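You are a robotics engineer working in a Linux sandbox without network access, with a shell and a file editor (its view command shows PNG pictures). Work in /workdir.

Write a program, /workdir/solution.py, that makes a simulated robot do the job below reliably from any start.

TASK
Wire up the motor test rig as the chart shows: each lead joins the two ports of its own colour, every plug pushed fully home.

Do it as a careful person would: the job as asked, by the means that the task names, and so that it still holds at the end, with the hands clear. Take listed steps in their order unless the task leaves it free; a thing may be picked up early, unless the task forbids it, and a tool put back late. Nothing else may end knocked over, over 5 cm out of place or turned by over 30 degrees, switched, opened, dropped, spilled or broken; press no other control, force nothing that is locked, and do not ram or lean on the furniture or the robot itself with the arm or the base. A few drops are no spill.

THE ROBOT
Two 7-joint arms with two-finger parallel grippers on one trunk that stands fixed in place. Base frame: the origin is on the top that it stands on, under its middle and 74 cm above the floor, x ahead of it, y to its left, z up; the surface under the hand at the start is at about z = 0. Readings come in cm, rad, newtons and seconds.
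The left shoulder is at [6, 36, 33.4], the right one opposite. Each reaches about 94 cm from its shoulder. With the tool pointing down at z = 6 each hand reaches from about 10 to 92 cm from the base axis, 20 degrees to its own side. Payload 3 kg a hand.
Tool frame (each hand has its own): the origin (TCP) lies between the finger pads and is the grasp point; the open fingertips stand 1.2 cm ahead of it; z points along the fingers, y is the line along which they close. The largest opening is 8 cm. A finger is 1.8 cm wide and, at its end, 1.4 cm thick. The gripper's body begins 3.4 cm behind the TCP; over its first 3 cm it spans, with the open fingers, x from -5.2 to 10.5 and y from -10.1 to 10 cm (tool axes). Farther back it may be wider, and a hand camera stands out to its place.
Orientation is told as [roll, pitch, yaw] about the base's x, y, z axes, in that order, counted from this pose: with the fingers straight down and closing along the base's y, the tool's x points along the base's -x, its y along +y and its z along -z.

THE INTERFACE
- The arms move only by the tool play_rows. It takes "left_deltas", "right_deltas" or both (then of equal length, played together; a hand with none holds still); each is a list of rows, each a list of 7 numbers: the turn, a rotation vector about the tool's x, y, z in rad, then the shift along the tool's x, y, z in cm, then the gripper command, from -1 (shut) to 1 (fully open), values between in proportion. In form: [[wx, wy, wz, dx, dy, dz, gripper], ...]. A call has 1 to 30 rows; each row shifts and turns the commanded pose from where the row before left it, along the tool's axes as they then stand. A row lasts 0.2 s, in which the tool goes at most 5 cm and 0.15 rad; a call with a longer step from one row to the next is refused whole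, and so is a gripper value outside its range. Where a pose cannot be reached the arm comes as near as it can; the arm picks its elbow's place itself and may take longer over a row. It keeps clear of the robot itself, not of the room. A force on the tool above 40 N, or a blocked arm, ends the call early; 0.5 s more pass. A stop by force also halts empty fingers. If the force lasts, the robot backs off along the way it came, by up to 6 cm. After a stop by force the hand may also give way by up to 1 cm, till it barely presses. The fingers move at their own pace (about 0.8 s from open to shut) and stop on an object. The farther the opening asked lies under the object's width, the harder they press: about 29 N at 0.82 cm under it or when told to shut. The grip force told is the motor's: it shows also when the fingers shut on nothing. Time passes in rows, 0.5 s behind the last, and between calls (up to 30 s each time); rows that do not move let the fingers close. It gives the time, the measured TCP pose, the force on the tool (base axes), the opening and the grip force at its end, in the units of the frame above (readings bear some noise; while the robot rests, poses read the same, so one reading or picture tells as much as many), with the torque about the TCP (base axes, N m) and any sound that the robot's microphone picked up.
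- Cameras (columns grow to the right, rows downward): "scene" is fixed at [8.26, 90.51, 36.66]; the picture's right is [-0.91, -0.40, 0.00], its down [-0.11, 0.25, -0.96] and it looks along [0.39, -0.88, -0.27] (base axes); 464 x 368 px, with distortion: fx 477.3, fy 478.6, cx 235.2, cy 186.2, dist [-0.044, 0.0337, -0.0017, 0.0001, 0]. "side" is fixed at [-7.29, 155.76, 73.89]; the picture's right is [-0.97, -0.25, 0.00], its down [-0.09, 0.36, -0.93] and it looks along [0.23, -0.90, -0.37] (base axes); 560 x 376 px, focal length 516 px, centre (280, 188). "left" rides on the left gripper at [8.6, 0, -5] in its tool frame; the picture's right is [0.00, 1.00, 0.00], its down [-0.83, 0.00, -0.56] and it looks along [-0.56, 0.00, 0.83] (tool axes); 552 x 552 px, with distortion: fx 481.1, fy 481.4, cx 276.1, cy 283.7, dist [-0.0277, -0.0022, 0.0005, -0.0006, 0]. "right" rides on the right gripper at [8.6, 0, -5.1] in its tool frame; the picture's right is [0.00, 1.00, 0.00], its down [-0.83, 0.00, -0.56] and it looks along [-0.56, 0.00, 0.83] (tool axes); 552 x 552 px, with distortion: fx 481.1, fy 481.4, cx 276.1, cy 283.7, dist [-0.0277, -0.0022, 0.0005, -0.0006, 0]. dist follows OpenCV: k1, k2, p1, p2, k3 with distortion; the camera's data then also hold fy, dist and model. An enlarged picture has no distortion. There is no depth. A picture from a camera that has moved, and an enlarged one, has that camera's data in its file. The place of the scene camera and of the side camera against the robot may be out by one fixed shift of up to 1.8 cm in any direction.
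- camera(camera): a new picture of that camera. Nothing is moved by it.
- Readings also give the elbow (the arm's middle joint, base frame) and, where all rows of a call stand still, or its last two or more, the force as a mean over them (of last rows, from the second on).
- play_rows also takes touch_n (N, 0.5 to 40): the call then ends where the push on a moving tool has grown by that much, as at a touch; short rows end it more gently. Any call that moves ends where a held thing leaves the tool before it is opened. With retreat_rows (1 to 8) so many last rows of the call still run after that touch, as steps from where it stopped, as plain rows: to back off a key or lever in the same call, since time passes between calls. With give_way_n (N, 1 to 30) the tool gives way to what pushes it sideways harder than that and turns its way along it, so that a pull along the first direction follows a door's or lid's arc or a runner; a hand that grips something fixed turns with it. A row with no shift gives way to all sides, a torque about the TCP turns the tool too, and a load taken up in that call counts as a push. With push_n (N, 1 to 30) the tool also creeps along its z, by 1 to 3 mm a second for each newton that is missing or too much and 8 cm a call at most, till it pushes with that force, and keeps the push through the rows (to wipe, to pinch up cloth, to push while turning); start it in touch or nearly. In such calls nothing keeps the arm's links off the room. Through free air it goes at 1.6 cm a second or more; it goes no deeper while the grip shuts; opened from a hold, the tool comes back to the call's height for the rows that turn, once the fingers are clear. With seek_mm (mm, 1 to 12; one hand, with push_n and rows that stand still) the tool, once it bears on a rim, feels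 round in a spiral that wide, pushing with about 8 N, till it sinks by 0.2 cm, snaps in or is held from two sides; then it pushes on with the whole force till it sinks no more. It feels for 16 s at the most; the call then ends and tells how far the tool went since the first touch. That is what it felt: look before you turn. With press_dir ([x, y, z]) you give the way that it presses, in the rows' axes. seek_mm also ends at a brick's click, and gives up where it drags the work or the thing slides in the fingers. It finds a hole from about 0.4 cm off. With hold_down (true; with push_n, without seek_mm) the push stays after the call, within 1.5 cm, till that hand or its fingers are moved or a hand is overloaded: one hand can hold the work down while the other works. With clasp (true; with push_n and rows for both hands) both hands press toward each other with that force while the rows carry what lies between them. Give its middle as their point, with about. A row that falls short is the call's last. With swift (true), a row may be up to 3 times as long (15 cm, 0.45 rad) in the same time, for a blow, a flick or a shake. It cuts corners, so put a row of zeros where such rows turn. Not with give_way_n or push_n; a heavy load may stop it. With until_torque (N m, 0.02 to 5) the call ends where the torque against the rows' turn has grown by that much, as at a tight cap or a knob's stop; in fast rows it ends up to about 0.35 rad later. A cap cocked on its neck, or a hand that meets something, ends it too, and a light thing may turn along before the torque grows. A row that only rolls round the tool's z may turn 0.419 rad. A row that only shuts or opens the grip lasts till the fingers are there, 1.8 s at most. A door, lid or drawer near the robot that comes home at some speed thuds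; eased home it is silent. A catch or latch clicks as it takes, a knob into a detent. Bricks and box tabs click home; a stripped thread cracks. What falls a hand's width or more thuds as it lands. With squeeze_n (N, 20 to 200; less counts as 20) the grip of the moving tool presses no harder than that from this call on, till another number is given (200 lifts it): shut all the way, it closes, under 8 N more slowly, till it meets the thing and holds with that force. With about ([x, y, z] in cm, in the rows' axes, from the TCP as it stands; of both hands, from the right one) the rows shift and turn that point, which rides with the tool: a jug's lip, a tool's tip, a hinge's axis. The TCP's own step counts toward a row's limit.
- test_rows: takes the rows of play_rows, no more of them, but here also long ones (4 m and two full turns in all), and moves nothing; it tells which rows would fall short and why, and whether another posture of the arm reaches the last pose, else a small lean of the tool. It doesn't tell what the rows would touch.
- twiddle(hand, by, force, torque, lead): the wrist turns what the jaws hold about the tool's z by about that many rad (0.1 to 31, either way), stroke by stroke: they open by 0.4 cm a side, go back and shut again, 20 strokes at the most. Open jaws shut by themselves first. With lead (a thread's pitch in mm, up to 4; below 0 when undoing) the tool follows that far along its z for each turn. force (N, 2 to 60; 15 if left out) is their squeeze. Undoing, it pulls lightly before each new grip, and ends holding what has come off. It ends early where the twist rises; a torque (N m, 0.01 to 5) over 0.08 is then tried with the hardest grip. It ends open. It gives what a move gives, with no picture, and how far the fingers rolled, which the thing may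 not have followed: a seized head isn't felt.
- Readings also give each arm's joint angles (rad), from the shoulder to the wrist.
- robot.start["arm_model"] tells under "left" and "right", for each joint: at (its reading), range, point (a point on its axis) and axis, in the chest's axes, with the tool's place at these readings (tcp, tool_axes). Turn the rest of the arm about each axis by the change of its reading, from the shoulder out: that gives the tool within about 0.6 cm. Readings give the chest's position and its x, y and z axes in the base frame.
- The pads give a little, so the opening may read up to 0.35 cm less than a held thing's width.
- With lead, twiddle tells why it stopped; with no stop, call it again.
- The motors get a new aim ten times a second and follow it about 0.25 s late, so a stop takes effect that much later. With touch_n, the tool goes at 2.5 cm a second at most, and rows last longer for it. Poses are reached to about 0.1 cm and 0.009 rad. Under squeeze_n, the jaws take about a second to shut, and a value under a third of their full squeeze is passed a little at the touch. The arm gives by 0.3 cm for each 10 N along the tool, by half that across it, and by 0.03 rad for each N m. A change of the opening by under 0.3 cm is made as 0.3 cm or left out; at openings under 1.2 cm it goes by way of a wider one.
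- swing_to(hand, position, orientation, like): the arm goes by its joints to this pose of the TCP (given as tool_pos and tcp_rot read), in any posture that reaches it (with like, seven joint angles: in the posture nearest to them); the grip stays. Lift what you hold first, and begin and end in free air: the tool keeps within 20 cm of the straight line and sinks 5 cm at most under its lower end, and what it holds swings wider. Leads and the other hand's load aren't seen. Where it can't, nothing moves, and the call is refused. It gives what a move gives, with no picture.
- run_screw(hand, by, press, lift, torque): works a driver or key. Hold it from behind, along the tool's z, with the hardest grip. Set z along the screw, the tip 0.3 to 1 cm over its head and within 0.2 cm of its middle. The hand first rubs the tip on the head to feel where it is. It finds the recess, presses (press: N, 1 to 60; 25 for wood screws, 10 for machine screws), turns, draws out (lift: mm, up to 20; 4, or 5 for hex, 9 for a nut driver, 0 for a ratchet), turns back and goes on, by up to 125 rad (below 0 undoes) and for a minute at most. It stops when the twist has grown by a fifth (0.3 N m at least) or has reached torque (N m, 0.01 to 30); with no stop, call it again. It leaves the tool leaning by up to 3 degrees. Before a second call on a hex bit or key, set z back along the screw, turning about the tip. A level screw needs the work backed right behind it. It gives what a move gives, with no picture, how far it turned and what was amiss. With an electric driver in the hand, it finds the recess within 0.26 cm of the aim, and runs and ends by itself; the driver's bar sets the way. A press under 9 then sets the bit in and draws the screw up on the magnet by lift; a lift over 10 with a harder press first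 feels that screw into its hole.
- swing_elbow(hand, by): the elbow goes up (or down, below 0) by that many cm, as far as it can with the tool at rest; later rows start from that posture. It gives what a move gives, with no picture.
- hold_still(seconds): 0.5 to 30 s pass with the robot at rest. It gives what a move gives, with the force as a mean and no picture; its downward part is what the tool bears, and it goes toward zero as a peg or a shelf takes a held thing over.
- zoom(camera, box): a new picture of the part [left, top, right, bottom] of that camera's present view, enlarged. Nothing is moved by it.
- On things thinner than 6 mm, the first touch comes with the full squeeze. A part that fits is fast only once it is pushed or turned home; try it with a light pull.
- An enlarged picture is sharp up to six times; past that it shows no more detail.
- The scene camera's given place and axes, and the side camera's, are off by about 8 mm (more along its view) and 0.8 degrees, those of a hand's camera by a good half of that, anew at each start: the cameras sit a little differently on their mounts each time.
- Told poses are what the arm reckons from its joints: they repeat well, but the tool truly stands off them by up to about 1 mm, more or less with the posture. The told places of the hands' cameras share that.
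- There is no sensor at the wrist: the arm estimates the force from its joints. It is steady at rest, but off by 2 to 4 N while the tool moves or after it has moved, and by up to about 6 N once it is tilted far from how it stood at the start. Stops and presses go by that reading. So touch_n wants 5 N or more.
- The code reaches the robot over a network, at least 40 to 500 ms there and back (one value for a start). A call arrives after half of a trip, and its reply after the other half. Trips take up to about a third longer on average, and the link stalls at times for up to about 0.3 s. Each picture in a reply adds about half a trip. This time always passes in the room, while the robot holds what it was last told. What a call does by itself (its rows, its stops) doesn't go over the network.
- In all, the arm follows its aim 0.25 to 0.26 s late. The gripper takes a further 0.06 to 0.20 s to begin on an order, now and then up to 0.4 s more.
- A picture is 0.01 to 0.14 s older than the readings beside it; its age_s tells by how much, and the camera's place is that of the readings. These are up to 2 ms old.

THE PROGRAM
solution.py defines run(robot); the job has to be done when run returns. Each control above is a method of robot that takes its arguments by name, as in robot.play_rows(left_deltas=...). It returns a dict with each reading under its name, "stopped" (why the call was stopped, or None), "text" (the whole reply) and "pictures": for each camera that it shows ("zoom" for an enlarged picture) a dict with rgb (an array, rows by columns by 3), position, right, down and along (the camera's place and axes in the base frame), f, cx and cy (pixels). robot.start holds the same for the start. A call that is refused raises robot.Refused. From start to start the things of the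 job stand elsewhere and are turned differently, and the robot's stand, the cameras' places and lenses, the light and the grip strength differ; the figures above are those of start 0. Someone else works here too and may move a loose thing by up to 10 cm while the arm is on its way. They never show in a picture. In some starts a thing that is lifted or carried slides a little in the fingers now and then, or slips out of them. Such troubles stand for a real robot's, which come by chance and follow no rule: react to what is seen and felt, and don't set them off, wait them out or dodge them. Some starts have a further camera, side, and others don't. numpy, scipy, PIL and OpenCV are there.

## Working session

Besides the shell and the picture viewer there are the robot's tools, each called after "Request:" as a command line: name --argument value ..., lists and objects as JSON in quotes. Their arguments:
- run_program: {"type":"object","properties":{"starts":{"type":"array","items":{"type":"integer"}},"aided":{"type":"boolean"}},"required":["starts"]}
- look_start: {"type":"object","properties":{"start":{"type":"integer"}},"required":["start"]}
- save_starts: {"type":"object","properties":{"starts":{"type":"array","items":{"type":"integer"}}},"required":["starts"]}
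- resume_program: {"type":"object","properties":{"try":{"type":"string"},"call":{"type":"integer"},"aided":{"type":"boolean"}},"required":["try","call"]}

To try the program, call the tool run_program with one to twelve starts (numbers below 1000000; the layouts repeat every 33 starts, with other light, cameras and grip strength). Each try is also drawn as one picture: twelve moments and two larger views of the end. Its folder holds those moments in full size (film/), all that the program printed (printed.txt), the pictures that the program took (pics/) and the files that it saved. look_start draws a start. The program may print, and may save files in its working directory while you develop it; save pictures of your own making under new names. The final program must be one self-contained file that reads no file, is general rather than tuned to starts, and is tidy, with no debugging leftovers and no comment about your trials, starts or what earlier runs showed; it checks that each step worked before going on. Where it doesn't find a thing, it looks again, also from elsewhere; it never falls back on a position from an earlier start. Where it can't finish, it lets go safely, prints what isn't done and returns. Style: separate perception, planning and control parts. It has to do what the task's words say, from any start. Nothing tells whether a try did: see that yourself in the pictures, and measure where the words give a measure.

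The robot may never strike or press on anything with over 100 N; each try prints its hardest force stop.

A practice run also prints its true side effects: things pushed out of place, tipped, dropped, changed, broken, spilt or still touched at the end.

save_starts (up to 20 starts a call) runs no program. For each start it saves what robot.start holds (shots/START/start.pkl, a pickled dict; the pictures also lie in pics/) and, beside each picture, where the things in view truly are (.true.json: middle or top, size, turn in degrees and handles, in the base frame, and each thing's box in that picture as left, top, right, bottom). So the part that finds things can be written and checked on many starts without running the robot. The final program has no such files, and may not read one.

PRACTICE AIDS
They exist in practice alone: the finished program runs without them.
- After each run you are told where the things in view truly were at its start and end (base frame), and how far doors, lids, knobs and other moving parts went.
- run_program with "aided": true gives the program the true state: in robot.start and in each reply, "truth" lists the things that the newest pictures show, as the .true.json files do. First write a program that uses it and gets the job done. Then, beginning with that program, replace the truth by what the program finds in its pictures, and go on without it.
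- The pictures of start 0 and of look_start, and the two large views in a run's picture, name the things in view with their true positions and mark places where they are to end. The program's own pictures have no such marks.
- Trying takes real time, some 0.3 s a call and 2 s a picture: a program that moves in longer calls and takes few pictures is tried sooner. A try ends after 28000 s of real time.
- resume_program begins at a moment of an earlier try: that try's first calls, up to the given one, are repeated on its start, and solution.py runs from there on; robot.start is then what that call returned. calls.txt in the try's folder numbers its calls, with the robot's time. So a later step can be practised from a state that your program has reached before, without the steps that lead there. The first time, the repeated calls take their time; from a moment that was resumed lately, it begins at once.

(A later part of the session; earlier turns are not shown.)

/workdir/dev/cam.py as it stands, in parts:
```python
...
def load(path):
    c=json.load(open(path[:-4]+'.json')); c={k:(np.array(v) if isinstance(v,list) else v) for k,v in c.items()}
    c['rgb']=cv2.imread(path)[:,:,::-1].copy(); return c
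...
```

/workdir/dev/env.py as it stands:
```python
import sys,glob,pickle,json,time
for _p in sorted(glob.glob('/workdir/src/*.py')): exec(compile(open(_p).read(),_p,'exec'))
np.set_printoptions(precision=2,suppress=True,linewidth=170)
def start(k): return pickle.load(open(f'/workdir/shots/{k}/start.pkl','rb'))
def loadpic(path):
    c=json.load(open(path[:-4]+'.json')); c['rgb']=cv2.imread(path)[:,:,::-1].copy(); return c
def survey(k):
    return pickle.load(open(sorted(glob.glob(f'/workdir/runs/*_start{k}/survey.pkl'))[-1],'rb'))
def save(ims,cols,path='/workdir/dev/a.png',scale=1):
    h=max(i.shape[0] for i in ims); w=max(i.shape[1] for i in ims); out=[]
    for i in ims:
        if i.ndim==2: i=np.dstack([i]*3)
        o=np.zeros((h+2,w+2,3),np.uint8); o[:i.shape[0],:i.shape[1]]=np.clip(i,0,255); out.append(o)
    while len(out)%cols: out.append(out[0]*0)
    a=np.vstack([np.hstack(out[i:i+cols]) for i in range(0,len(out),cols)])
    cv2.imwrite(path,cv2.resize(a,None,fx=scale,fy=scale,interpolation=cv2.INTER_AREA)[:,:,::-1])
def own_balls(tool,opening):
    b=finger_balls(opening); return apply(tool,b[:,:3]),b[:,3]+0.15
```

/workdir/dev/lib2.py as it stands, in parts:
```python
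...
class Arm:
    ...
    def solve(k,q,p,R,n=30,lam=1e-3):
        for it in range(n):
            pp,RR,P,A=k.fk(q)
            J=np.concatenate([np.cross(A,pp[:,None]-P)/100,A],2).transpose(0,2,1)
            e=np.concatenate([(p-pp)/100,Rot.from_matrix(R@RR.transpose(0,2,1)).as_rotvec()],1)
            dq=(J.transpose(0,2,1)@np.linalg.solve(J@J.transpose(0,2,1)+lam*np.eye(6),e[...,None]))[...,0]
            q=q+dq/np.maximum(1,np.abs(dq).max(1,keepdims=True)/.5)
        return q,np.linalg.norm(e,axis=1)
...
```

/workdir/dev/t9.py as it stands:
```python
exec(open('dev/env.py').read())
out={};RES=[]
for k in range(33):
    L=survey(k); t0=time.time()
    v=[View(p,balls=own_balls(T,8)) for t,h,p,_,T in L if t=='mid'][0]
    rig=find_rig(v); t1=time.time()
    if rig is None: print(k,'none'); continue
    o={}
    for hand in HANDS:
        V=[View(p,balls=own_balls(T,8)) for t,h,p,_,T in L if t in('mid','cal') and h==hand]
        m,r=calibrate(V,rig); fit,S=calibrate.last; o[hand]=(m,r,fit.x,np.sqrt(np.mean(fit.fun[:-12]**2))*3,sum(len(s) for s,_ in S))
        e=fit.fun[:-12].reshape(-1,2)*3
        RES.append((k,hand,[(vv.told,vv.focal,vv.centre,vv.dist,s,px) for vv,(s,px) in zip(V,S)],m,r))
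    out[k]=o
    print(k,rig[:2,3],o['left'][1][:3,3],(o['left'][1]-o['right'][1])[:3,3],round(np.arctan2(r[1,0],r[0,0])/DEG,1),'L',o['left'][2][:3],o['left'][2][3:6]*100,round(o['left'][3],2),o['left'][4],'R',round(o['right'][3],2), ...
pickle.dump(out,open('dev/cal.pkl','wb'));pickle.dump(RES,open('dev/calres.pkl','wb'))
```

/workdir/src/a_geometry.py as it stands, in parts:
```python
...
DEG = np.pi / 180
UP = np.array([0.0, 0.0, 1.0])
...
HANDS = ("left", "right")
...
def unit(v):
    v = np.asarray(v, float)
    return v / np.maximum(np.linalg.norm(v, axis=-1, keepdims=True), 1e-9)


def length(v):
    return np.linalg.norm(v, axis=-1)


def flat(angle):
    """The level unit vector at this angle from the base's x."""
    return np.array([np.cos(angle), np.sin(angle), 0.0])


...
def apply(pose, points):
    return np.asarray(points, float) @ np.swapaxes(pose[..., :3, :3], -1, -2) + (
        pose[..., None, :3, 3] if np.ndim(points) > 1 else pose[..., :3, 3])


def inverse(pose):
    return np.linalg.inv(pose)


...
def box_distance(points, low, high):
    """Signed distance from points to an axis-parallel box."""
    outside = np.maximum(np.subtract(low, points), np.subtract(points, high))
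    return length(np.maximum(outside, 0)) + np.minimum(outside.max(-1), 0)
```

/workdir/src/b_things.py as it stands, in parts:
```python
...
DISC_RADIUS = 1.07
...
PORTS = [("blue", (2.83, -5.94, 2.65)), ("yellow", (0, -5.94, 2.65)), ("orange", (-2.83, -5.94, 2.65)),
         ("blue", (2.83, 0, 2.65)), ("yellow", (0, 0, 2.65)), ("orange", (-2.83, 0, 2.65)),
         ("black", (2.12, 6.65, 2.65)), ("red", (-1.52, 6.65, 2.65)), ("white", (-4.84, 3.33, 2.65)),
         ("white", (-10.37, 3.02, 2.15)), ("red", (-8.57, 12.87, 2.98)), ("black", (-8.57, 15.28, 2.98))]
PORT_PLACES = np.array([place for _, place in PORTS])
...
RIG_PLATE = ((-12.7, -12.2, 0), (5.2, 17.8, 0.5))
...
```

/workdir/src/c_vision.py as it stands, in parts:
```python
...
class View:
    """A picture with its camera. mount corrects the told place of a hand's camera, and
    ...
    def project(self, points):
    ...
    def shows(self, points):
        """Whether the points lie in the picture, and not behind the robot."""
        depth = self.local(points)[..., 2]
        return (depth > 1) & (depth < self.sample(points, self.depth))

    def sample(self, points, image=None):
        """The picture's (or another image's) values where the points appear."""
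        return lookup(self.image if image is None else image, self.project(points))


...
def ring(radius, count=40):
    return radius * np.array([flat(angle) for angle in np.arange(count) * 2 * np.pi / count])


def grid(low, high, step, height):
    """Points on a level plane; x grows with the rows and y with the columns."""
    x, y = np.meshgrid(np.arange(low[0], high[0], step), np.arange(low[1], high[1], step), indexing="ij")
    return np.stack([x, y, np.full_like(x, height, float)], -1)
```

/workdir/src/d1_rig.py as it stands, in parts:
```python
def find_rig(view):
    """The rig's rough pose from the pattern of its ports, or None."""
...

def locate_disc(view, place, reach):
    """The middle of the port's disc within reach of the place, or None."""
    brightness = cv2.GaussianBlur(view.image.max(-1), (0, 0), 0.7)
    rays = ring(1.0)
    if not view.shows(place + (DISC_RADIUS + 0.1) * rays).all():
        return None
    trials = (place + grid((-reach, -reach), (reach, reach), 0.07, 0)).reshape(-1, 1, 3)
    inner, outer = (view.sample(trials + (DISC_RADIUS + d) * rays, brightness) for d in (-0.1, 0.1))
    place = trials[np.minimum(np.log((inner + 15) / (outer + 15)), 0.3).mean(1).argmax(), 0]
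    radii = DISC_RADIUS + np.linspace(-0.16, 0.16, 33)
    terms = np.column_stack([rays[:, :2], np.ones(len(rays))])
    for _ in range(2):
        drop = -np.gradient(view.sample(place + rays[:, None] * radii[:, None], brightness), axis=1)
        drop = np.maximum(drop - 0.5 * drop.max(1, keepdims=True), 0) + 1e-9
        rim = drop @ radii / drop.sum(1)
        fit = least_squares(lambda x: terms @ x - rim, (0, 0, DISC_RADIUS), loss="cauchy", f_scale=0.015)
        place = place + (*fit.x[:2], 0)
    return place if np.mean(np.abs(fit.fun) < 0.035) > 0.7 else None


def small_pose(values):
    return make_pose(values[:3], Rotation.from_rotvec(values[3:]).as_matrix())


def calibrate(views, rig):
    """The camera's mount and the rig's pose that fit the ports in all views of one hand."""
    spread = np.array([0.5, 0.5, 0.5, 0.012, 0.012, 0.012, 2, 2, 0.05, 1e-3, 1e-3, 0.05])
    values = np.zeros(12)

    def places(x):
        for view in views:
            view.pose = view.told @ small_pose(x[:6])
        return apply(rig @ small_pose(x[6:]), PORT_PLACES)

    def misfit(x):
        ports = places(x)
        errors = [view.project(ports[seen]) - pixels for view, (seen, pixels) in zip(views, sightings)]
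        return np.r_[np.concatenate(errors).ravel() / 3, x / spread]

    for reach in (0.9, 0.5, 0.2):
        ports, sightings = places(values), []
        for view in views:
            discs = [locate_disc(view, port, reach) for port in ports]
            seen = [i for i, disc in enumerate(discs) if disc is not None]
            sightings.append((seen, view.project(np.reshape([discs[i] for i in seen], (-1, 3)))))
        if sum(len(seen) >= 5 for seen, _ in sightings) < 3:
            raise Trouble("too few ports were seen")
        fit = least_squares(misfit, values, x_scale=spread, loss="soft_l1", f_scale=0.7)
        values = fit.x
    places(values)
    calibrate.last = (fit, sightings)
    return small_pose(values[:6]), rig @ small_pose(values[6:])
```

```bash
cd /workdir; cat > dev/t10.py <<'E'
exec(open('dev/env.py').read())
k=13
L=survey(k)
v=[View(p,balls=own_balls(T,8)) for t,h,p,_,T in L if t=='mid'][0]
rig=find_rig(v); print(rig)
ims=[]
for hand in HANDS:
    V=[View(p,balls=own_balls(T,8)) for t,h,p,_,T in L if t in('mid','cal') and h==hand]
    for v in V:
        im=v.image.copy(); im[v.depth<100]*=0.6
        for P in apply(rig,PORT_PLACES):
            d=locate_disc(v,P,.9); cv2.circle(im,v.project(P).astype(int).tolist(),3,(255,0,255),-1)
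            if d is not None: cv2.circle(im,v.project(d).astype(int).tolist(),3,(0,255,0),-1)
        ims.append(im)
save(ims,4,scale=.6)
E
python3 dev/t10.py
```

```text
[[ 1.    0.    0.   37.49]
 [ 0.    1.    0.   -0.43]
 [ 0.    0.    1.    0.  ]
 [ 0.    0.    0.    1.  ]]
```

View /workdir/dev/a.png

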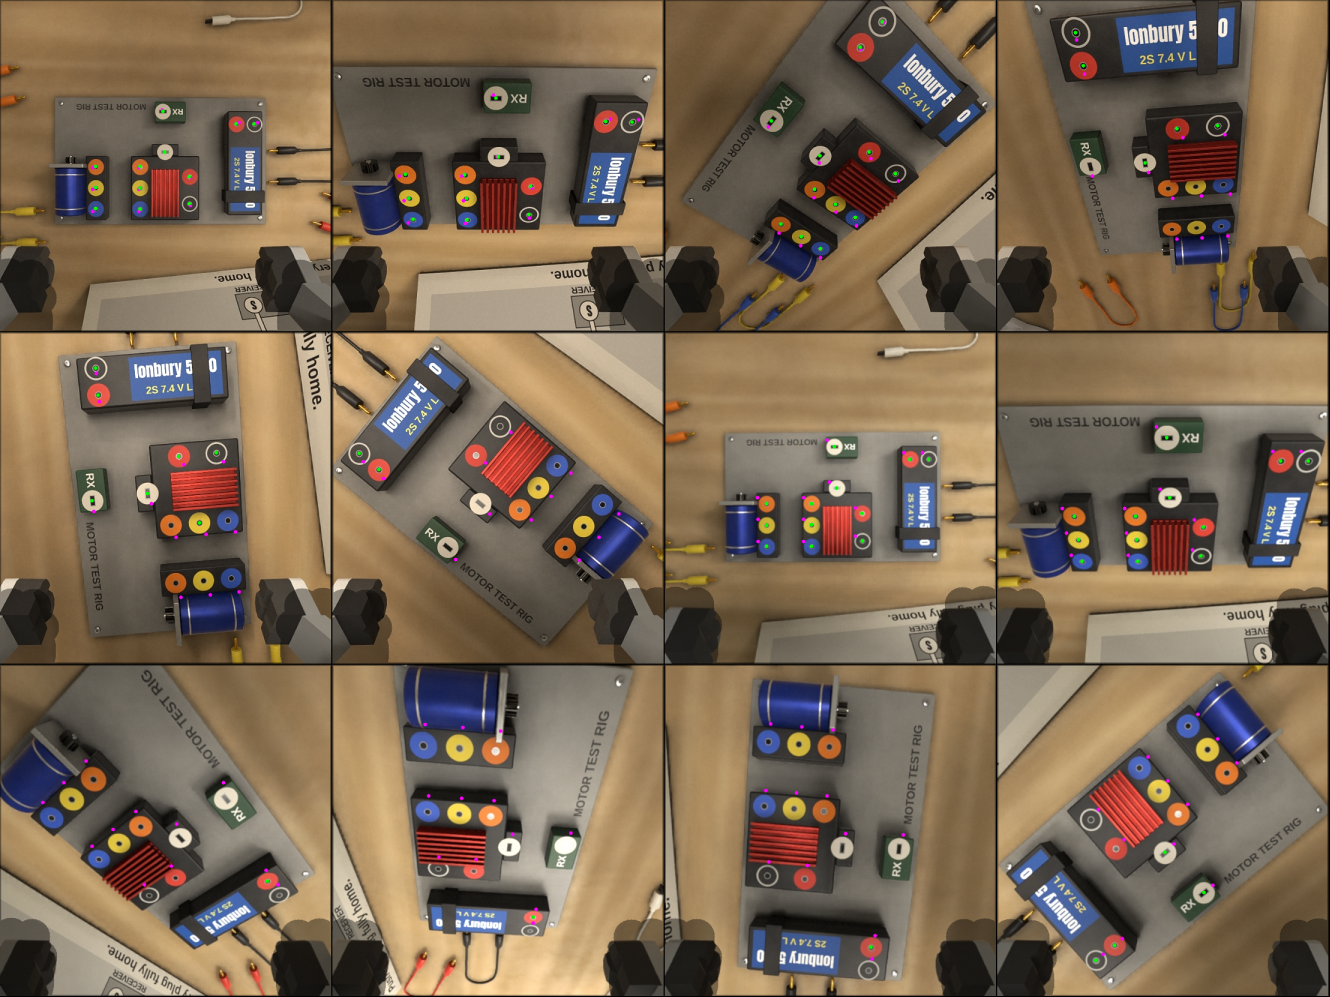

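```bash
cd /workdir; python3 - <<'E'
s=open('src/d1_rig.py').read()
a=s.index("def locate_disc("); b=s.index("def small_pose")
s=s[:a]+'''def locate_discs(view, places, reach):
    """The middles of the ports' discs, which lie off their places by about one common shift
    within reach; NaN where a disc is not seen."""
    brightness = cv2.GaussianBlur(view.image.max(-1), (0, 0), 0.7)

    def snap(middles, reach, step):
        shifts = grid((-reach, -reach), (reach, reach), step, 0).reshape(-1, 1, 1, 3)
        inner, outer = (view.sample(shifts + middles[:, None] + ring(DISC_RADIUS + d, 12), brightness)
                        for d in (-0.12, 0.15))
        return middles + shifts[np.clip(np.log((inner + 15) / (outer + 15)), -0.2, 0.3).sum((1, 2)).argmax(), 0]

    rays, radii = ring(1.0), DISC_RADIUS + np.linspace(-0.16, 0.16, 33)
    terms = np.column_stack([rays[:, :2], np.ones(len(rays))])
    discs = []
    for place in snap(places, reach, 0.13):
        place = snap(place[None], 0.42, 0.07)[0]
        for _ in range(2):
            drop = -np.gradient(view.sample(place + rays[:, None] * radii[:, None], brightness), axis=1)
            drop = np.maximum(drop - 0.5 * drop.max(1, keepdims=True), 0) + 1e-9
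            fit, misses = robust_fit(terms, drop @ radii / drop.sum(1), 0.015)
            place = place + (*fit[:2], 0)
        good = np.mean(np.abs(misses) < 0.035) > 0.7 and view.shows(place + 1.2 * rays).all()
        discs.append(place if good else np.full(3, np.nan))
    return np.array(discs)


def robust_fit(terms, values, scale):
    """Linear least squares that heeds outliers little: the factors and what is left over."""
    weights = np.ones(len(values))
    for widening in (8, 4, 2, 1, 1, 1):
        factors = np.linalg.lstsq(terms * weights[:, None], values * weights, rcond=None)[0]
        misses = values - terms @ factors
        weights = (1 + (misses / (scale * widening)) ** 2) ** -0.5
    return factors, misses


'''+s[b:]
s=s.replace('''    for reach in (0.9, 0.5, 0.2):
        ports, sightings = places(values), []
        for view in views:
            discs = [locate_disc(view, port, reach) for port in ports]
            seen = [i for i, disc in enumerate(discs) if disc is not None]
            sightings.append((seen, view.project(np.reshape([discs[i] for i in seen], (-1, 3)))))
        if sum(len(seen) >= 5 for seen, _ in sightings) < 3:
''','''    for reach in (2.6, 0.26):
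        ports, sightings = places(values), []
        for view in views:
            discs = locate_discs(view, ports, reach)
            seen = np.isfinite(discs[:, 0])
            seen &= seen.sum() >= 5
            sightings.append((seen, view.project(discs[seen])))
        if sum(seen.any() for seen, _ in sightings) < 3:
''')
open('src/d1_rig.py','w').write(s)
E
sed -i 's/sum(len(s) for s,_ in S)/sum(s.sum() for s,_ in S)/' dev/t9.py; python3 dev/t9.py | cut -c1-170
```

```text
0 [37.17  0.69] [37.59  0.27  0.  ] [-0.03 -0.15  0.01] -0.1 L [-0.39  0.12  0.15] [-0.82 -0.07  0.01] 0.26 70 R 0.19 71 1.2 1.2
1 [37.87 -0.01] [37.82  0.26  0.01] [ 0.05  0.02 -0.  ] 0.4 L [ 0.4   0.01 -0.15] [ 0.04 -0.13  0.11] 0.27 70 R 0.29 72 1.3 1.2
2 [38.11 -0.16] [37.81  0.28 -0.01] [0.02 0.05 0.  ] -0.3 L [ 0.15 -0.2  -0.63] [0.05 0.47 0.08] 0.26 72 R 0.23 71 1.3 1.1
3 [37.86  0.28] [37.71  0.42 -0.01] [-0.07  0.13 -0.01] -0.1 L [ 0.1  -0.1   0.37] [-0.1   0.51 -0.05] 0.3 70 R 0.17 72 1.2 1.2
4 [37.93  0.32] [37.74  0.26 -0.01] [ 0.03 -0.06 -0.01] -0.4 L [ 0.01 -0.09  0.3 ] [ 0.36 -0.06 -0.09] 0.32 69 R 0.19 71 1.2 1.2
5 [38.09 -3.99] [37.75 -4.8  -0.01] [-0.04 -0.03 -0.  ] 0.4 L [ 0.05  0.05 -0.16] [ 0.55 -1.69  0.62] 0.85 67 R 0.22 68 1.3 1.3
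6 [27.38  0.27] [27.71  0.16 -0.  ] [ 0.12 -0.14 -0.01] -0.4 L [ 0.08  0.42 -0.79] [-0.68 -0.27 -0.21] 0.19 57 R 0.34 56 1.3 1.3
7 [37.65  0.65] [37.83  0.39 -0.  ] [ 0.04  0.1  -0.  ] 0.1 L [-0.4   0.2  -0.15] [-0.01  0.1   0.08] 0.17 69 R 0.23 71 1.3 1.3
8 [37.38 -0.34] [37.63  0.24 -0.02] [-0.01 -0.05 -0.02] 0.2 L [0.26 0.27 0.01] [0.27 0.65 0.1 ] 0.35 71 R 0.23 71 1.4 1.2
9 [37.75  0.05] [37.62  0.4  -0.02] [-0.14  0.08  0.  ] -0.2 L [ 0.06 -0.19 -0.34] [-0.06  0.41  0.15] 0.31 71 R 0.5 71 1.3 1.3
10 [37.08  0.16] [37.6   0.27 -0.  ] [-0.06 -0.1   0.01] 0.4 L [-0.05  0.54 -0.63] [-0.09  0.3  -0.08] 0.3 71 R 0.36 71 1.3 1.3
11 [37.48  0.43] [37.73  0.27 -0.01] [-0.11 -0.   -0.02] -0.1 L [-0.15  0.4  -0.59] [0.37 0.08 0.16] 0.33 71 R 0.29 72 1.3 1.3
12 [37.88  0.99] [37.79  0.2  -0.01] [ 0.01  0.04 -0.01] -0.1 L [-0.83  0.05  0.07] [0.2  0.24 0.08] 0.26 70 R 0.28 72 1.4 1.3
13 [37.49 -0.43] [37.69  0.28 -0.01] [-0.09 -0.19 -0.02] 0.2 L [ 0.39  0.26 -1.38] [-0.16  0.78  0.07] 0.2 72 R 0.21 72 1.4 1.3
14 [37.84  0.64] [37.83  0.38  0.  ] [-0.02  0.13 -0.01] -0.0 L [-0.11 -0.34  0.7 ] [-0.55 -0.25  0.15] 0.24 70 R 0.2 71 1.3 1.2
15 [37.57  0.03] [37.72  0.19 -0.01] [ 0.05 -0.11 -0.02] -0.4 L [-0.26  0.15 -0.75] [-0.07  1.02  0.32] 0.27 70 R 0.31 72 1.4 1.3
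16 [38.45 -0.14] [37.74  0.1  -0.03] [ 0.16 -0.07 -0.05] -0.5 L [-0.02 -0.39 -0.1 ] [0.92 0.62 0.03] 0.36 72 R 0.43 71 1.1 1.2
17 [37.68 -0.24] [37.6   0.27  0.  ] [-0.08 -0.08  0.  ] -0.0 L [ 0.37 -0.16 -0.15] [-0.33  0.33 -0.06] 0.19 70 R 0.18 72 1.3 1.3
18 [38.04  0.18] [37.76  0.34 -0.01] [-0.02  0.12 -0.  ] 0.1 L [ 0.   -0.02  0.34] [0.4  0.69 0.02] 0.23 71 R 0.27 72 1.4 1.2
19 [37.69  0.02] [37.77  0.39 -0.02] [ 0.    0.1  -0.02] -0.0 L [ 0.19 -0.01  0.01] [-0.27  0.3   0.02] 0.36 71 R 0.2 72 1.3 1.2
20 [32.9   0.36] [32.74  0.36 -0.03] [ 0.06  0.1  -0.03] -0.1 L [-0.02 -0.01 -0.29] [ 0.3  -0.09 -0.2 ] 0.33 67 R 0.23 68 1.4 1.3
21 [37.91  0.76] [37.75  0.29 -0.  ] [ 0.14  0.16 -0.  ] 0.0 L [-0.35 -0.16 -0.66] [-0.14 -0.3   0.02] 0.26 71 R 0.29 71 1.4 1.3
22 [36.82  0.24] [37.64  0.35 -0.  ] [-0.07  0.02 -0.  ] -0.2 L [0.32 0.67 0.83] [-0.32 -0.46  0.04] 0.26 69 R 0.18 72 1.4 1.4
23 [37.6 -0.1] [37.79  0.42 -0.02] [-0.03  0.13 -0.02] 0.1 L [ 0.56  0.05 -0.33] [-0.41 -0.37  0.18] 0.39 71 R 0.23 72 1.4 1.3
24 [37.99  0.03] [37.74  0.39 -0.02] [-0.1   0.09 -0.02] -0.2 L [0.05 0.04 0.15] [0.79 0.61 0.1 ] 0.36 71 R 0.27 71 1.5 1.3
25 [37.23 -4.79] [37.73 -4.7  -0.01] [ 0.02  0.09 -0.01] -0.4 L [ 0.21  0.31 -0.54] [-0.47 -0.19  0.01] 0.21 69 R 0.35 67 1.4 1.3
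26 [37.47 -0.07] [37.85  0.25 -0.02] [ 0.19  0.04 -0.03] -0.4 L [ 0.36  0.45 -0.19] [ 0.25 -0.05  0.21] 0.33 71 R 0.19 72 1.4 1.3
27 [37.75  0.11] [37.73  0.09 -0.03] [ 0.1  -0.21 -0.03] -0.0 L [ 0.1   0.27 -1.  ] [ 0.9  -0.29  0.25] 0.4 71 R 0.17 72 1.4 1.3
28 [38.05  0.48] [37.78  0.19 -0.  ] [ 0.13 -0.1   0.01] 0.2 L [ 0.01 -0.16 -0.26] [ 0.02 -0.77 -0.25] 0.21 72 R 0.23 72 1.3 1.2
29 [38.26 -0.01] [37.6   0.28  0.  ] [-0.08 -0.02  0.01] -0.1 L [ 0.28 -0.52  0.34] [ 0.58  0.35 -0.09] 0.21 71 R 0.16 72 1.3 1.2
30 [37.21 -0.07] [37.75  0.31 -0.01] [-0.04  0.02 -0.01] 0.2 L [ 0.23  0.47 -0.11] [-0.22  0.62 -0.14] 0.3 71 R 0.29 71 1.2 1.2
31 [38.04  0.47] [37.87  0.23 -0.01] [ 0.15  0.05 -0.02] -0.2 L [-0.03  0.09 -0.95] [ 0.4  -0.41  0.04] 0.28 72 R 0.26 71 1.3 1.2
32 [37.73 -0.01] [37.63  0.26  0.  ] [-0.08 -0.03  0.  ] -0.2 L [ 0.17 -0.08 -0.11] [0.18 0.3  0.  ] 0.31 71 R 0.24 72 1.3 1.2
```

```bash
cd /workdir; cat > dev/t11.py <<'E'
exec(open('dev/env.py').read())
RES=pickle.load(open('dev/calres.pkl','rb'))
A=[np.zeros((3,3)) for _ in range(12)];B=[np.zeros(3) for _ in range(12)]
for k,hand,vs,m,r in RES:
    rows=[]
    for told,f,c,d,s,px in vs:
        v=View.__new__(View); v.pose=told@m; v.focal,v.centre,v.dist=f,c,d
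        P=apply(r,PORT_PLACES)[s]; e=px-v.project(P)
        if not len(e): continue
        if k==5 and hand=='left': print(e.mean(0),e.std(0),len(e))
        e-=e.mean(0)
        J=np.stack([(v.project(P+.01*a)-v.project(P))/.01 for a in np.eye(3)],-1)
        for i,j,ee in zip(np.where(s)[0],J,e): A[i]+=j.T@j; B[i]+=j.T@ee
np.set_printoptions(precision=3)
for i in range(12): print(PORTS[i][0],np.linalg.solve(A[i],B[i]))
# finger check
out=pickle.load(open('dev/cal.pkl','rb'));ims=[]
for k in (0,5,13,27,31,22):
  for hand in HANDS:
    t,h,p,_,T=[l for l in survey(k) if l[0]=='over' and l[1]==hand][1]
    v=View(p,out[k][hand][0]); S=3; im=cv2.resize(np.clip(v.image*1.8,0,255),None,fx=S,fy=S,interpolation=cv2.INTER_CUBIC)
    for y in (-4,4):
        c=np.array([(.9,y,-.6),(.9,y,1.2),(-.9,y,1.2),(-.9,y,-.6)]); u=(v.project(apply(T,c))+.5)*S-.5
        cv2.polylines(im,[np.round(u).astype(np.int32)],True,(255,0,255),1)
    ims.append(np.hstack([im[390*S:,:130*S],im[390*S:,-140*S:]]))
save(ims,3,scale=.65)
E
python3 dev/t11.py
```

```text
[1.37 0.62] [0.19 0.19] 12
[-0.67 -0.12] [0.42 0.18] 12
[-0.9  -0.25] [0.37 0.22] 11
[-1.3   0.32] [0.34 0.43] 10
[ 1.34 -0.42] [0.23 0.39] 12
[ 0.15 -0.02] [0.34 0.34] 10
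blue [-0.011  0.005  0.001]
yellow [0.001 0.003 0.002]
orange [0.012 0.002 0.002]
blue [-0.013 -0.     0.002]
yellow [-0.003 -0.002  0.005]
orange [ 0.008 -0.002  0.002]
black [-0.012 -0.001  0.008]
red [ 0.003 -0.001  0.007]
white [ 0.004 -0.008  0.003]
white [-0.004 -0.005  0.   ]
red [ 0.002  0.008 -0.019]
black [ 0.002  0.012 -0.012]
```

View /workdir/dev/a.png

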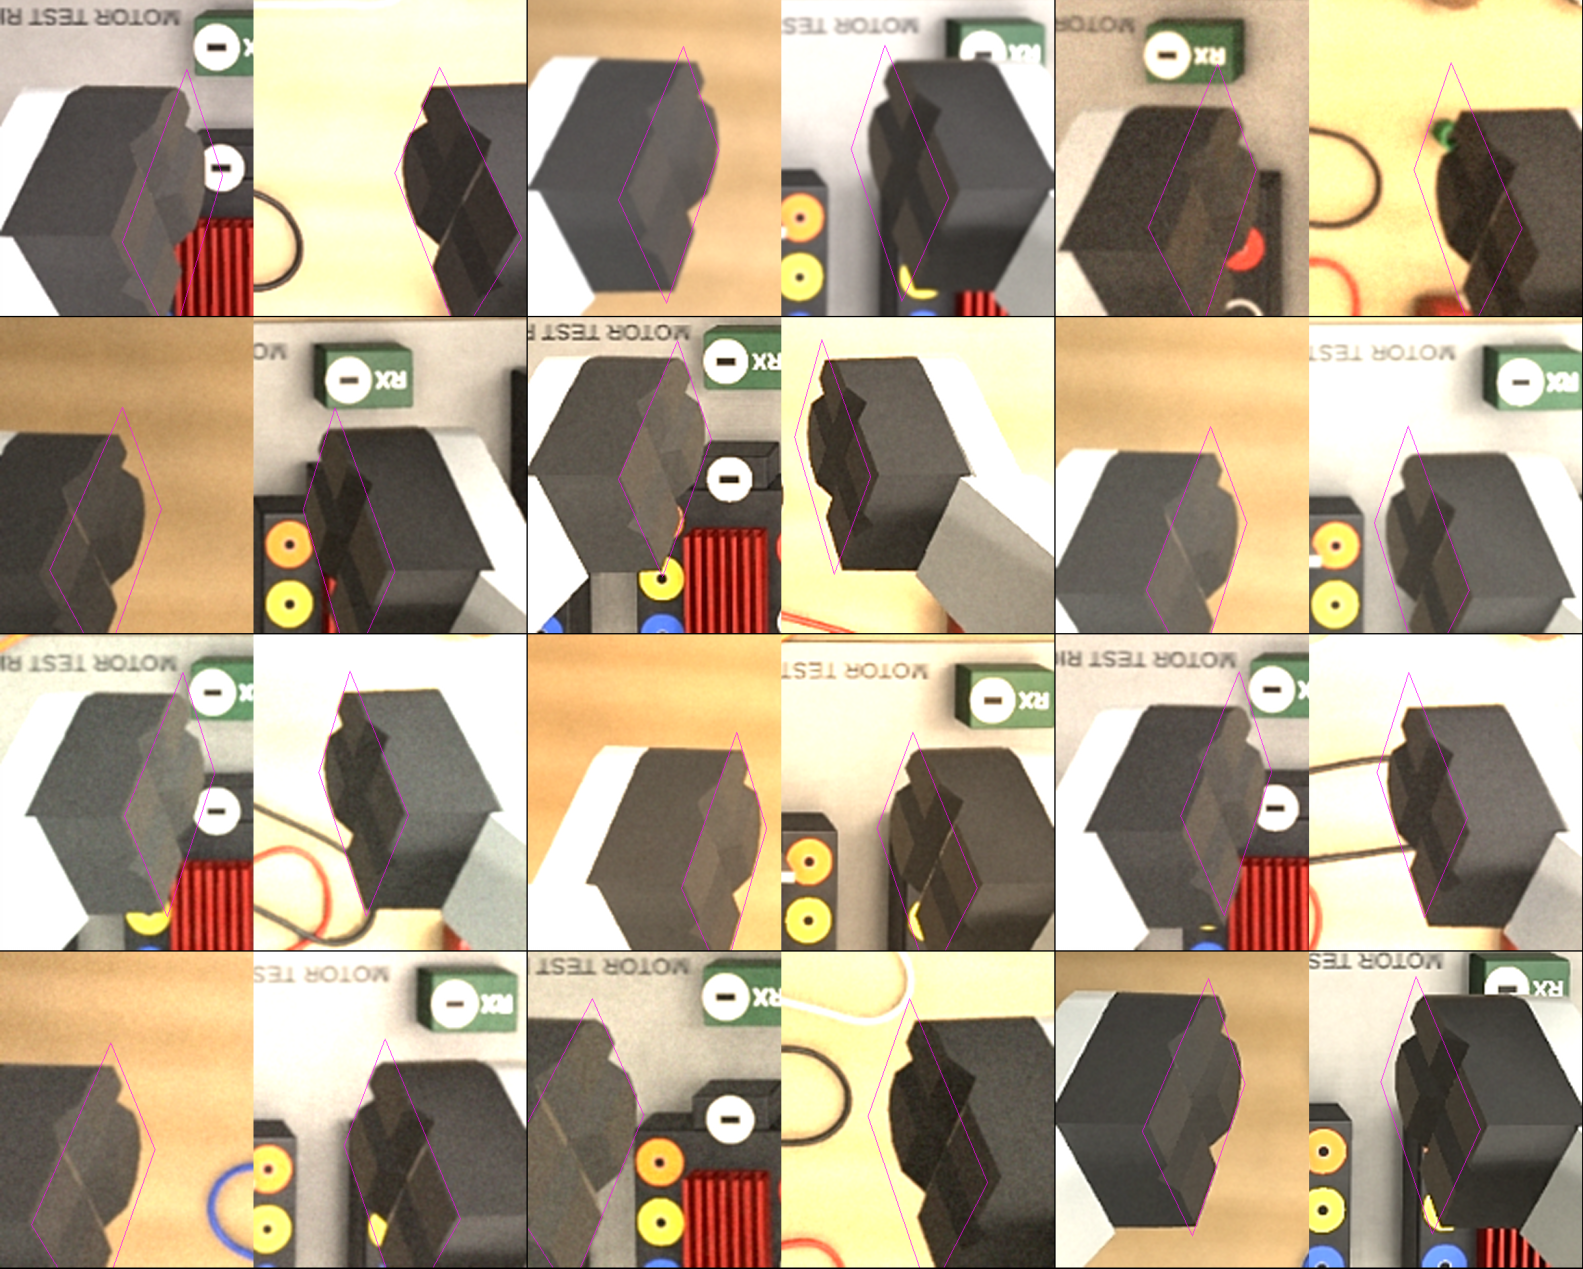

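```bash
cd /workdir; sed -i 's/2\.83/2.82/g; s/(2\.12, 6/(2.11, 6/; s/12\.87, 2\.98/12.88, 2.96/; s/15\.28, 2\.98/15.29, 2.96/' src/b_things.py
cat >> dev/env.py <<'E'
CAL=pickle.load(open('/workdir/dev/cal.pkl','rb'))
def views_of(k,tags=('over',)):
    return [View(p,CAL[k][h][0],own_balls(T,8)) for t,h,p,_,T in survey(k) if t in tags]
def true_plugs(k):
    T={}
    for l in survey(k):
        for t in l[3]:
            if t['name'].endswith('plug'): T[(t['name'],tuple(t['centre']))]=t
    return list(T.values())
E
cat > dev/t12.py <<'E'
exec(open('dev/env.py').read())
import matplotlib; matplotlib.use('Agg'); import matplotlib.pyplot as plt
D=[]
for k in range(33):
    TP=true_plugs(k)
    if len(TP)!=12: print(k,len(TP))
    rig=CAL[k]['left'][1]
    for v in views_of(k,('over','mid')):
        G=grid((8,-36),(46,36),1,0); m=v.shows(G)&(box_distance(apply(inverse(rig),G),*RIG_PLATE)>1.5)
        px=v.sample(G)[m]; tab=np.median(px,0)
        for c in px[::40]: D.append(('table',c,tab))
        for t in TP:
            c=np.array(t['centre']); c[2]=.55; d=flat(t['yaw']*DEG); n=np.cross(UP,d)
            P=np.array([c+a*d+b*n for a in(-.5,0,.5) for b in(-.3,0,.3)])
            if v.shows(P).all():
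                for s in v.sample(P)[[3,4,5]]: D.append((t['name'].split()[0],s,tab))
        for (col,pl) in PORTS:
            P=apply(rig,pl)+ring(.93 if col=='black' else .8,8)
            if v.shows(P).all() and col!='black': D.append(('p'+col,np.median(v.sample(P),0),tab))
pickle.dump(D,open('dev/col.pkl','wb'))
fig,ax=plt.subplots(2,2,figsize=(16,14))
for n in sorted({d[0] for d in D}):
    C=np.array([np.log((d[1]+8)/(d[2]+8)) for d in D if d[0]==n]); A=np.array([np.log(d[1]+8) for d in D if d[0]==n])
    col={'table':'tan','white':'c','black':'k','yellow':'y'}.get(n.lstrip('p'),n.lstrip('p')); kw=dict(c=col,s=4) if n[0]!='p' else dict(c='none',edgecolors='m',s=12,linewidths=.3)
    ax[0,0].scatter(C[:,0]-C[:,1],C[:,2]-C[:,1],**kw); ax[0,1].scatter(C.mean(1),C[:,2]-C[:,1],**kw)
    ax[1,0].scatter(A[:,0]-A[:,1],A[:,2]-A[:,1],**kw); ax[1,1].scatter(A.max(1),A[:,2]-A[:,1],**kw)
    print(n,len(C),np.median(C,0),C.std(0),np.median(np.exp(A)-8,0))
plt.tight_layout();plt.savefig('dev/a.png',dpi=80)
E
python3 dev/t12.py
```

```text
Traceback (most recent call last):
  File "/workdir/dev/t12.py", line 2, in <module>
    import matplotlib; matplotlib.use('Agg'); import matplotlib.pyplot as plt
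    ^^^^^^^^^^^^^^^^^
ModuleNotFoundError: No module named 'matplotlib'
```

View /workdir/dev/a.png

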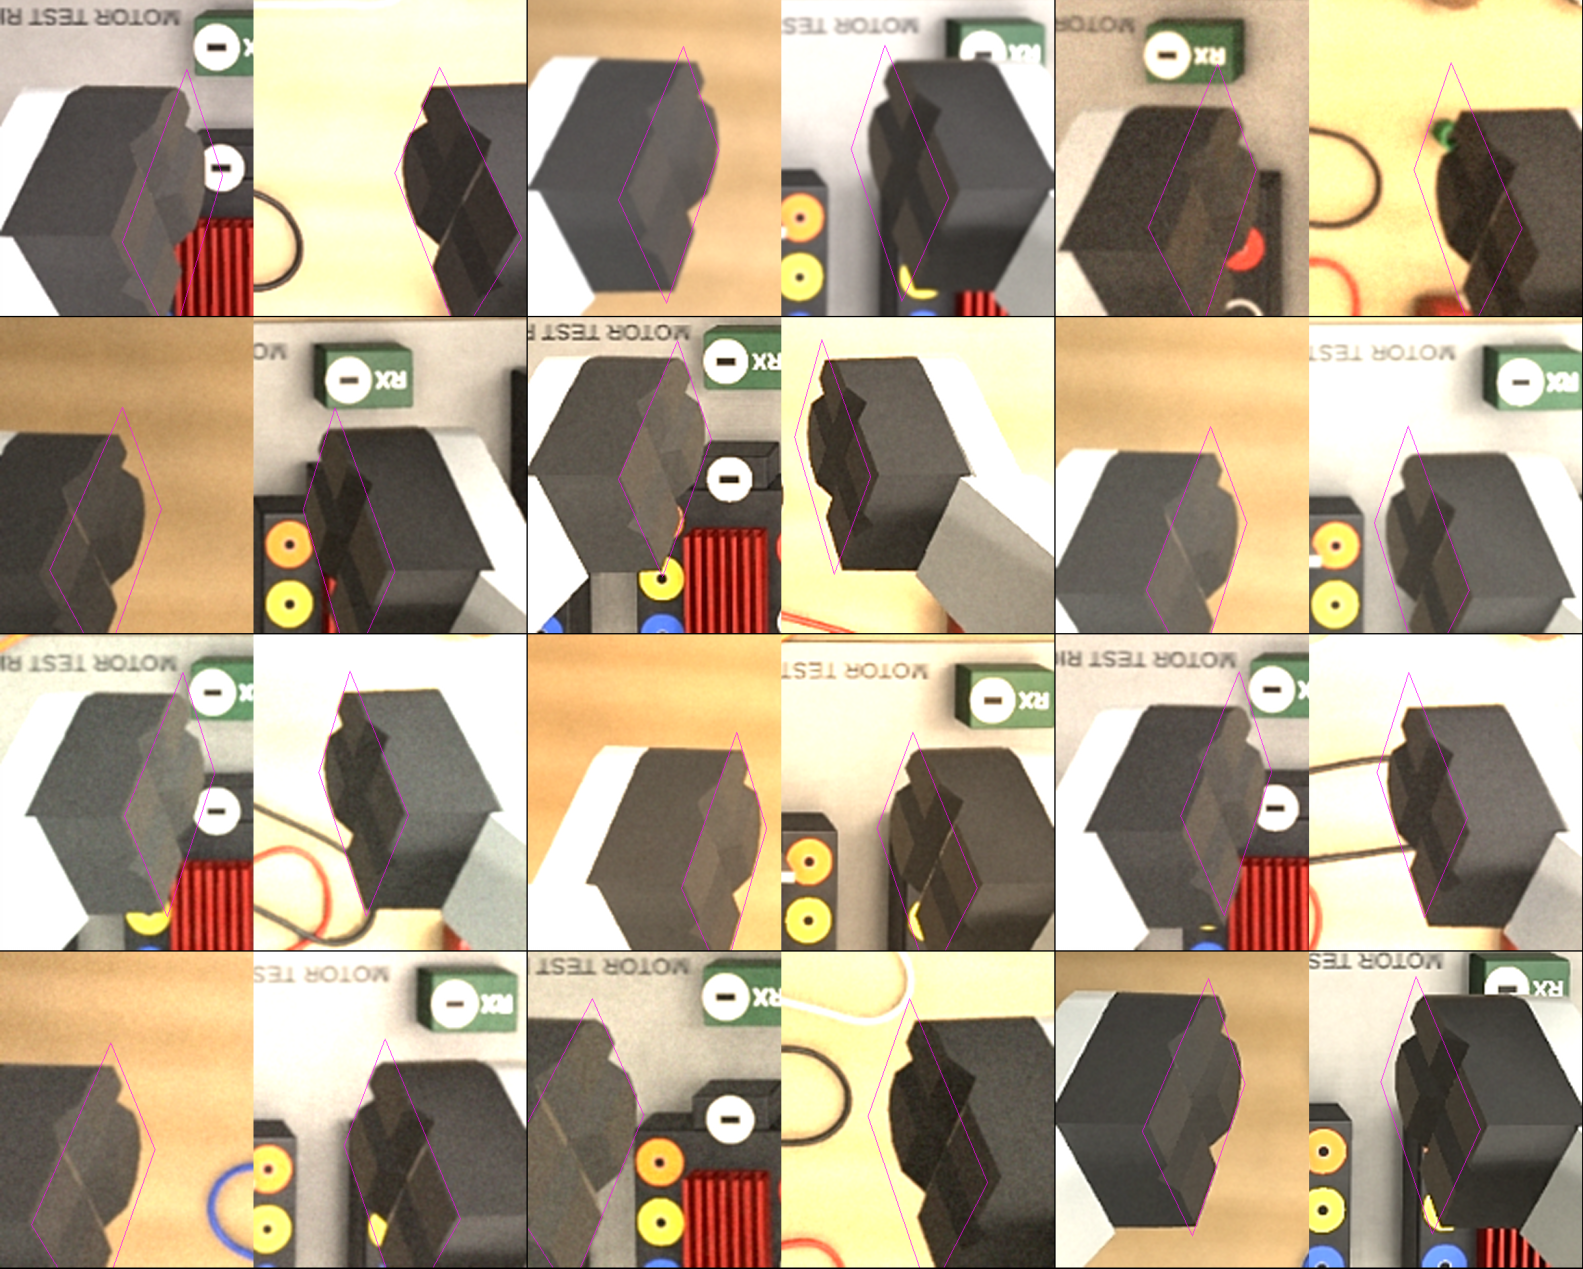

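```bash
cd /workdir; python3 - <<'E'
s=open('dev/t12.py').read()
s=s.replace("import matplotlib; matplotlib.use('Agg'); import matplotlib.pyplot as plt\n","")
s=s[:s.index("fig,ax=")]+'''
ims=[np.full((500,500,3),255,np.uint8) for _ in range(2)]
for im in ims:
    for g in np.arange(-2,2.1,.5):
        cv2.line(im,(int(250+g*120),0),(int(250+g*120),500),(200,200,200) if g else (0,0,0)); cv2.line(im,(0,int(250+g*120)),(500,int(250+g*120)),(200,200,200) if g else (0,0,0))
COL={'table':(190,150,100),'white':(0,200,200),'black':(0,0,0),'yellow':(200,200,0),'red':(255,0,0),'orange':(255,130,0),'blue':(0,0,255)}
for n in sorted({d[0] for d in D})[::-1]:
    C=np.array([np.log((d[1]+8)/(d[2]+8)) for d in D if d[0]==n]); A=np.array([np.log(d[1]+8) for d in D if d[0]==n])
    print(n,len(C),np.median(C,0),C.std(0),np.median(np.exp(A)-8,0))
    if n[0]=='p': continue
    for c in C:
        cv2.circle(ims[0],(int(250+120*(c[0]-c[1])),int(250-120*(c[2]-c[1]))),1,COL[n],-1)
        cv2.circle(ims[1],(int(250+120*c.mean()),int(250-120*(c[2]-c[1]))),1,COL[n],-1)
save(ims,2,scale=1.3)
'''
open('dev/t12.py','w').write(s)
E
python3 dev/t12.py
```

```text
1 10
2 11
3 10
4 10
5 10
6 10
7 10
8 11
9 10
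10 11
11 10
13 10
14 10
15 10
16 10
17 10
18 10
19 11
20 10
21 10
22 10
23 10
24 10
25 10
26 10
27 10
28 10
29 10
30 10
31 10
32 10
yellow 639 [ 0.21  0.26 -0.43] [0.08 0.09 0.16] [183.66 157.38  53.67]
white 63 [0.22 0.37 0.57] [0.15 0.16 0.18] [183.36 165.33 148.58]
table 4713 [0.01 0.01 0.01] [0.17 0.18 0.21] [149.61 122.31  86.79]
red 453 [ 0.22 -0.53 -0.39] [0.1  0.17 0.21] [205.61  73.6   61.35]
pyellow 266 [ 0.28  0.35 -0.29] [0.09 0.09 0.18] [203.89 177.13  62.57]
pwhite 270 [0.31 0.46 0.7 ] [0.09 0.1  0.1 ] [210.86 199.36 179.02]
pred 263 [ 0.26 -0.46 -0.3 ] [0.09 0.12 0.15] [197.32  70.71  60.04]
porange 268 [ 0.3  -0.05 -0.46] [0.08 0.11 0.23] [211.11 117.29  50.21]
pblue 231 [-0.88 -0.37  0.57] [0.18 0.13 0.09] [ 60.95  85.25 159.89]
orange 699 [ 0.25 -0.14 -0.6 ] [0.06 0.08 0.2 ] [191.39 102.93  42.71]
blue 492 [-0.9  -0.44  0.49] [0.2  0.16 0.12] [ 58.12  77.42 145.42]
black 678 [-0.86 -0.73 -0.46] [0.23 0.25 0.26] [60.45 56.94 53.09]
```

View /workdir/dev/a.png

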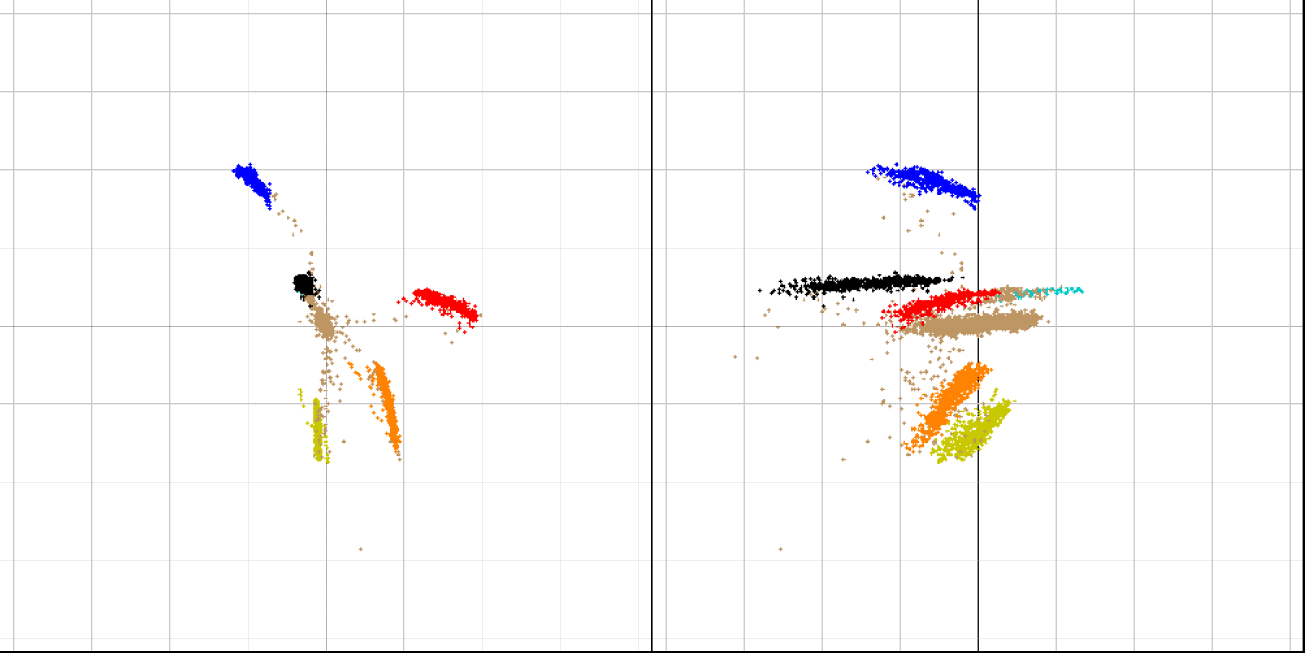

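```bash
cd /workdir; cat > src/d2_colours.py <<'E'
def chroma(rgb):
    """log(R/G) and log(B/G), which shade and brightness leave nearly alone."""
    logs = np.log(rgb + 8)
    return logs[..., ::2] - logs[..., 1:2]


def lightness(rgb):
    return np.log(rgb + 8).mean(-1)


def soft_step(x):
    return 0.5 + 0.5 * np.tanh(x)


class Palette:
    """How one camera shows colours, gauged on the rig's grey plate and on the table around it."""

    HUES = {"red": (0.89, -0.11), "orange": (0.53, -0.71), "yellow": (0.09, -0.94), "blue": (-0.32, 0.68)}

    def __init__(self, view, rig):
        plate = view.sample(apply(rig, grid((-10, -10), (-6, 0), 0.5, RIG_PLATE[1][2]).reshape(-1, 3)))
        around = apply(rig, grid((-24, -20), (5, 26), 0.7, 0).reshape(-1, 3))
        table = view.sample(around[view.shows(around) & (box_distance(apply(inverse(rig), around), *RIG_PLATE) > 1)])
        self.grey = np.median(chroma(plate), 0)
        self.tints = {"grey": np.zeros(2), "table": np.median(chroma(table), 0) - self.grey, **self.HUES}
        self.level = np.median(lightness(table))

    def port_colour(self, view, place):
        face = np.median(view.sample(place + ring(0.62)), 0)
        name = min(["grey", *self.HUES], key=lambda name: length(chroma(face) - self.grey - self.tints[name]))
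        if name == "grey":
            return "white" if lightness(face) > self.level else "black"
        return name

    def shares(self, image):
        """For each colour, how far each pixel has it (0 to 1)."""
        image = cv2.GaussianBlur(image, (0, 0), 0.7)
        tint = chroma(image) - self.grey.astype(np.float32)
        fits = {}
        for name, centre in self.tints.items():
            strength = np.clip(tint @ unit(centre) / length(centre), 0.7, 1.5) if name in self.HUES else np.float32(1)
            misses = tint - strength[..., None] * np.float32(centre)
            fits[name] = 1 / (0.006 + (misses ** 2).sum(-1, dtype=np.float32)) ** 2
        total = sum(fits.values())
        shares = {name: fit / total for name, fit in fits.items()}
        light = lightness(image) - self.level
        nearby = [cv2.GaussianBlur(cv2.resize(a, (24, 24), interpolation=cv2.INTER_AREA), (0, 0), 1.5)
                  for a in (light * shares["table"], shares["table"] + 0.03)]
        light -= cv2.resize(nearby[0] / nearby[1], light.shape[::-1])
        shares["white"] = shares["grey"] * soft_step((light + 0.05) / 0.25)
        shares["black"] = shares["grey"] * soft_step((-0.3 - light) / 0.25)
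        shares["brass"] = shares["yellow"] + shares["orange"]
        return {name: np.float32(share) for name, share in shares.items()}
E
cat > dev/t13.py <<'E'
exec(open('dev/env.py').read())
ims=[]
for k in range(33):
    for h in HANDS:
        t,_,p,_,T=[l for l in survey(k) if l[0]=='mid' and l[1]==h][0]
        v=View(p,CAL[k][h][0],own_balls(T,8)); rig=CAL[k][h][1]; P=Palette(v,rig)
        cols=[P.port_colour(v,x) for x in apply(rig,PORT_PLACES)]
        if cols!=[c for c,_ in PORTS]: print(k,h,cols)
        if h=='left' and k%4==0: print(k,P.grey,P.tints['table'],round(P.level,2))
        if h=='left' and k in(5,6,15,27):
          for i in(0,1):
            v=views_of(k)[i]; t0=time.time(); S=P.shares(v.image)
            C={'table':(120,90,60),'white':(255,255,255),'black':(0,255,255),'yellow':(255,255,0),'red':(255,0,0),'orange':(255,130,0),'blue':(0,0,255)}
            ims+=[v.image,sum(S[n][...,None]*np.array(c) for n,c in C.items())]
print(time.time()-t0)
save(ims,4,scale=.7)
E
python3 dev/t13.py
```

```text
0 [ 0.07 -0.05] [ 0.15 -0.25] 4.75
4 [ 0.04 -0.11] [ 0.15 -0.24] 4.62
8 [ 0.02 -0.08] [ 0.15 -0.24] 4.94
12 [ 0.13 -0.15] [ 0.15 -0.25] 4.58
16 [ 0.06 -0.07] [ 0.14 -0.25] 4.87
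20 [ 0.06 -0.05] [ 0.14 -0.24] 4.97
24 [ 0.04 -0.07] [ 0.15 -0.24] 4.7
28 [ 0.03 -0.1 ] [ 0.13 -0.25] 4.97
32 [ 0.03 -0.08] [ 0.14 -0.25] 4.89
0.19789814949035645
```

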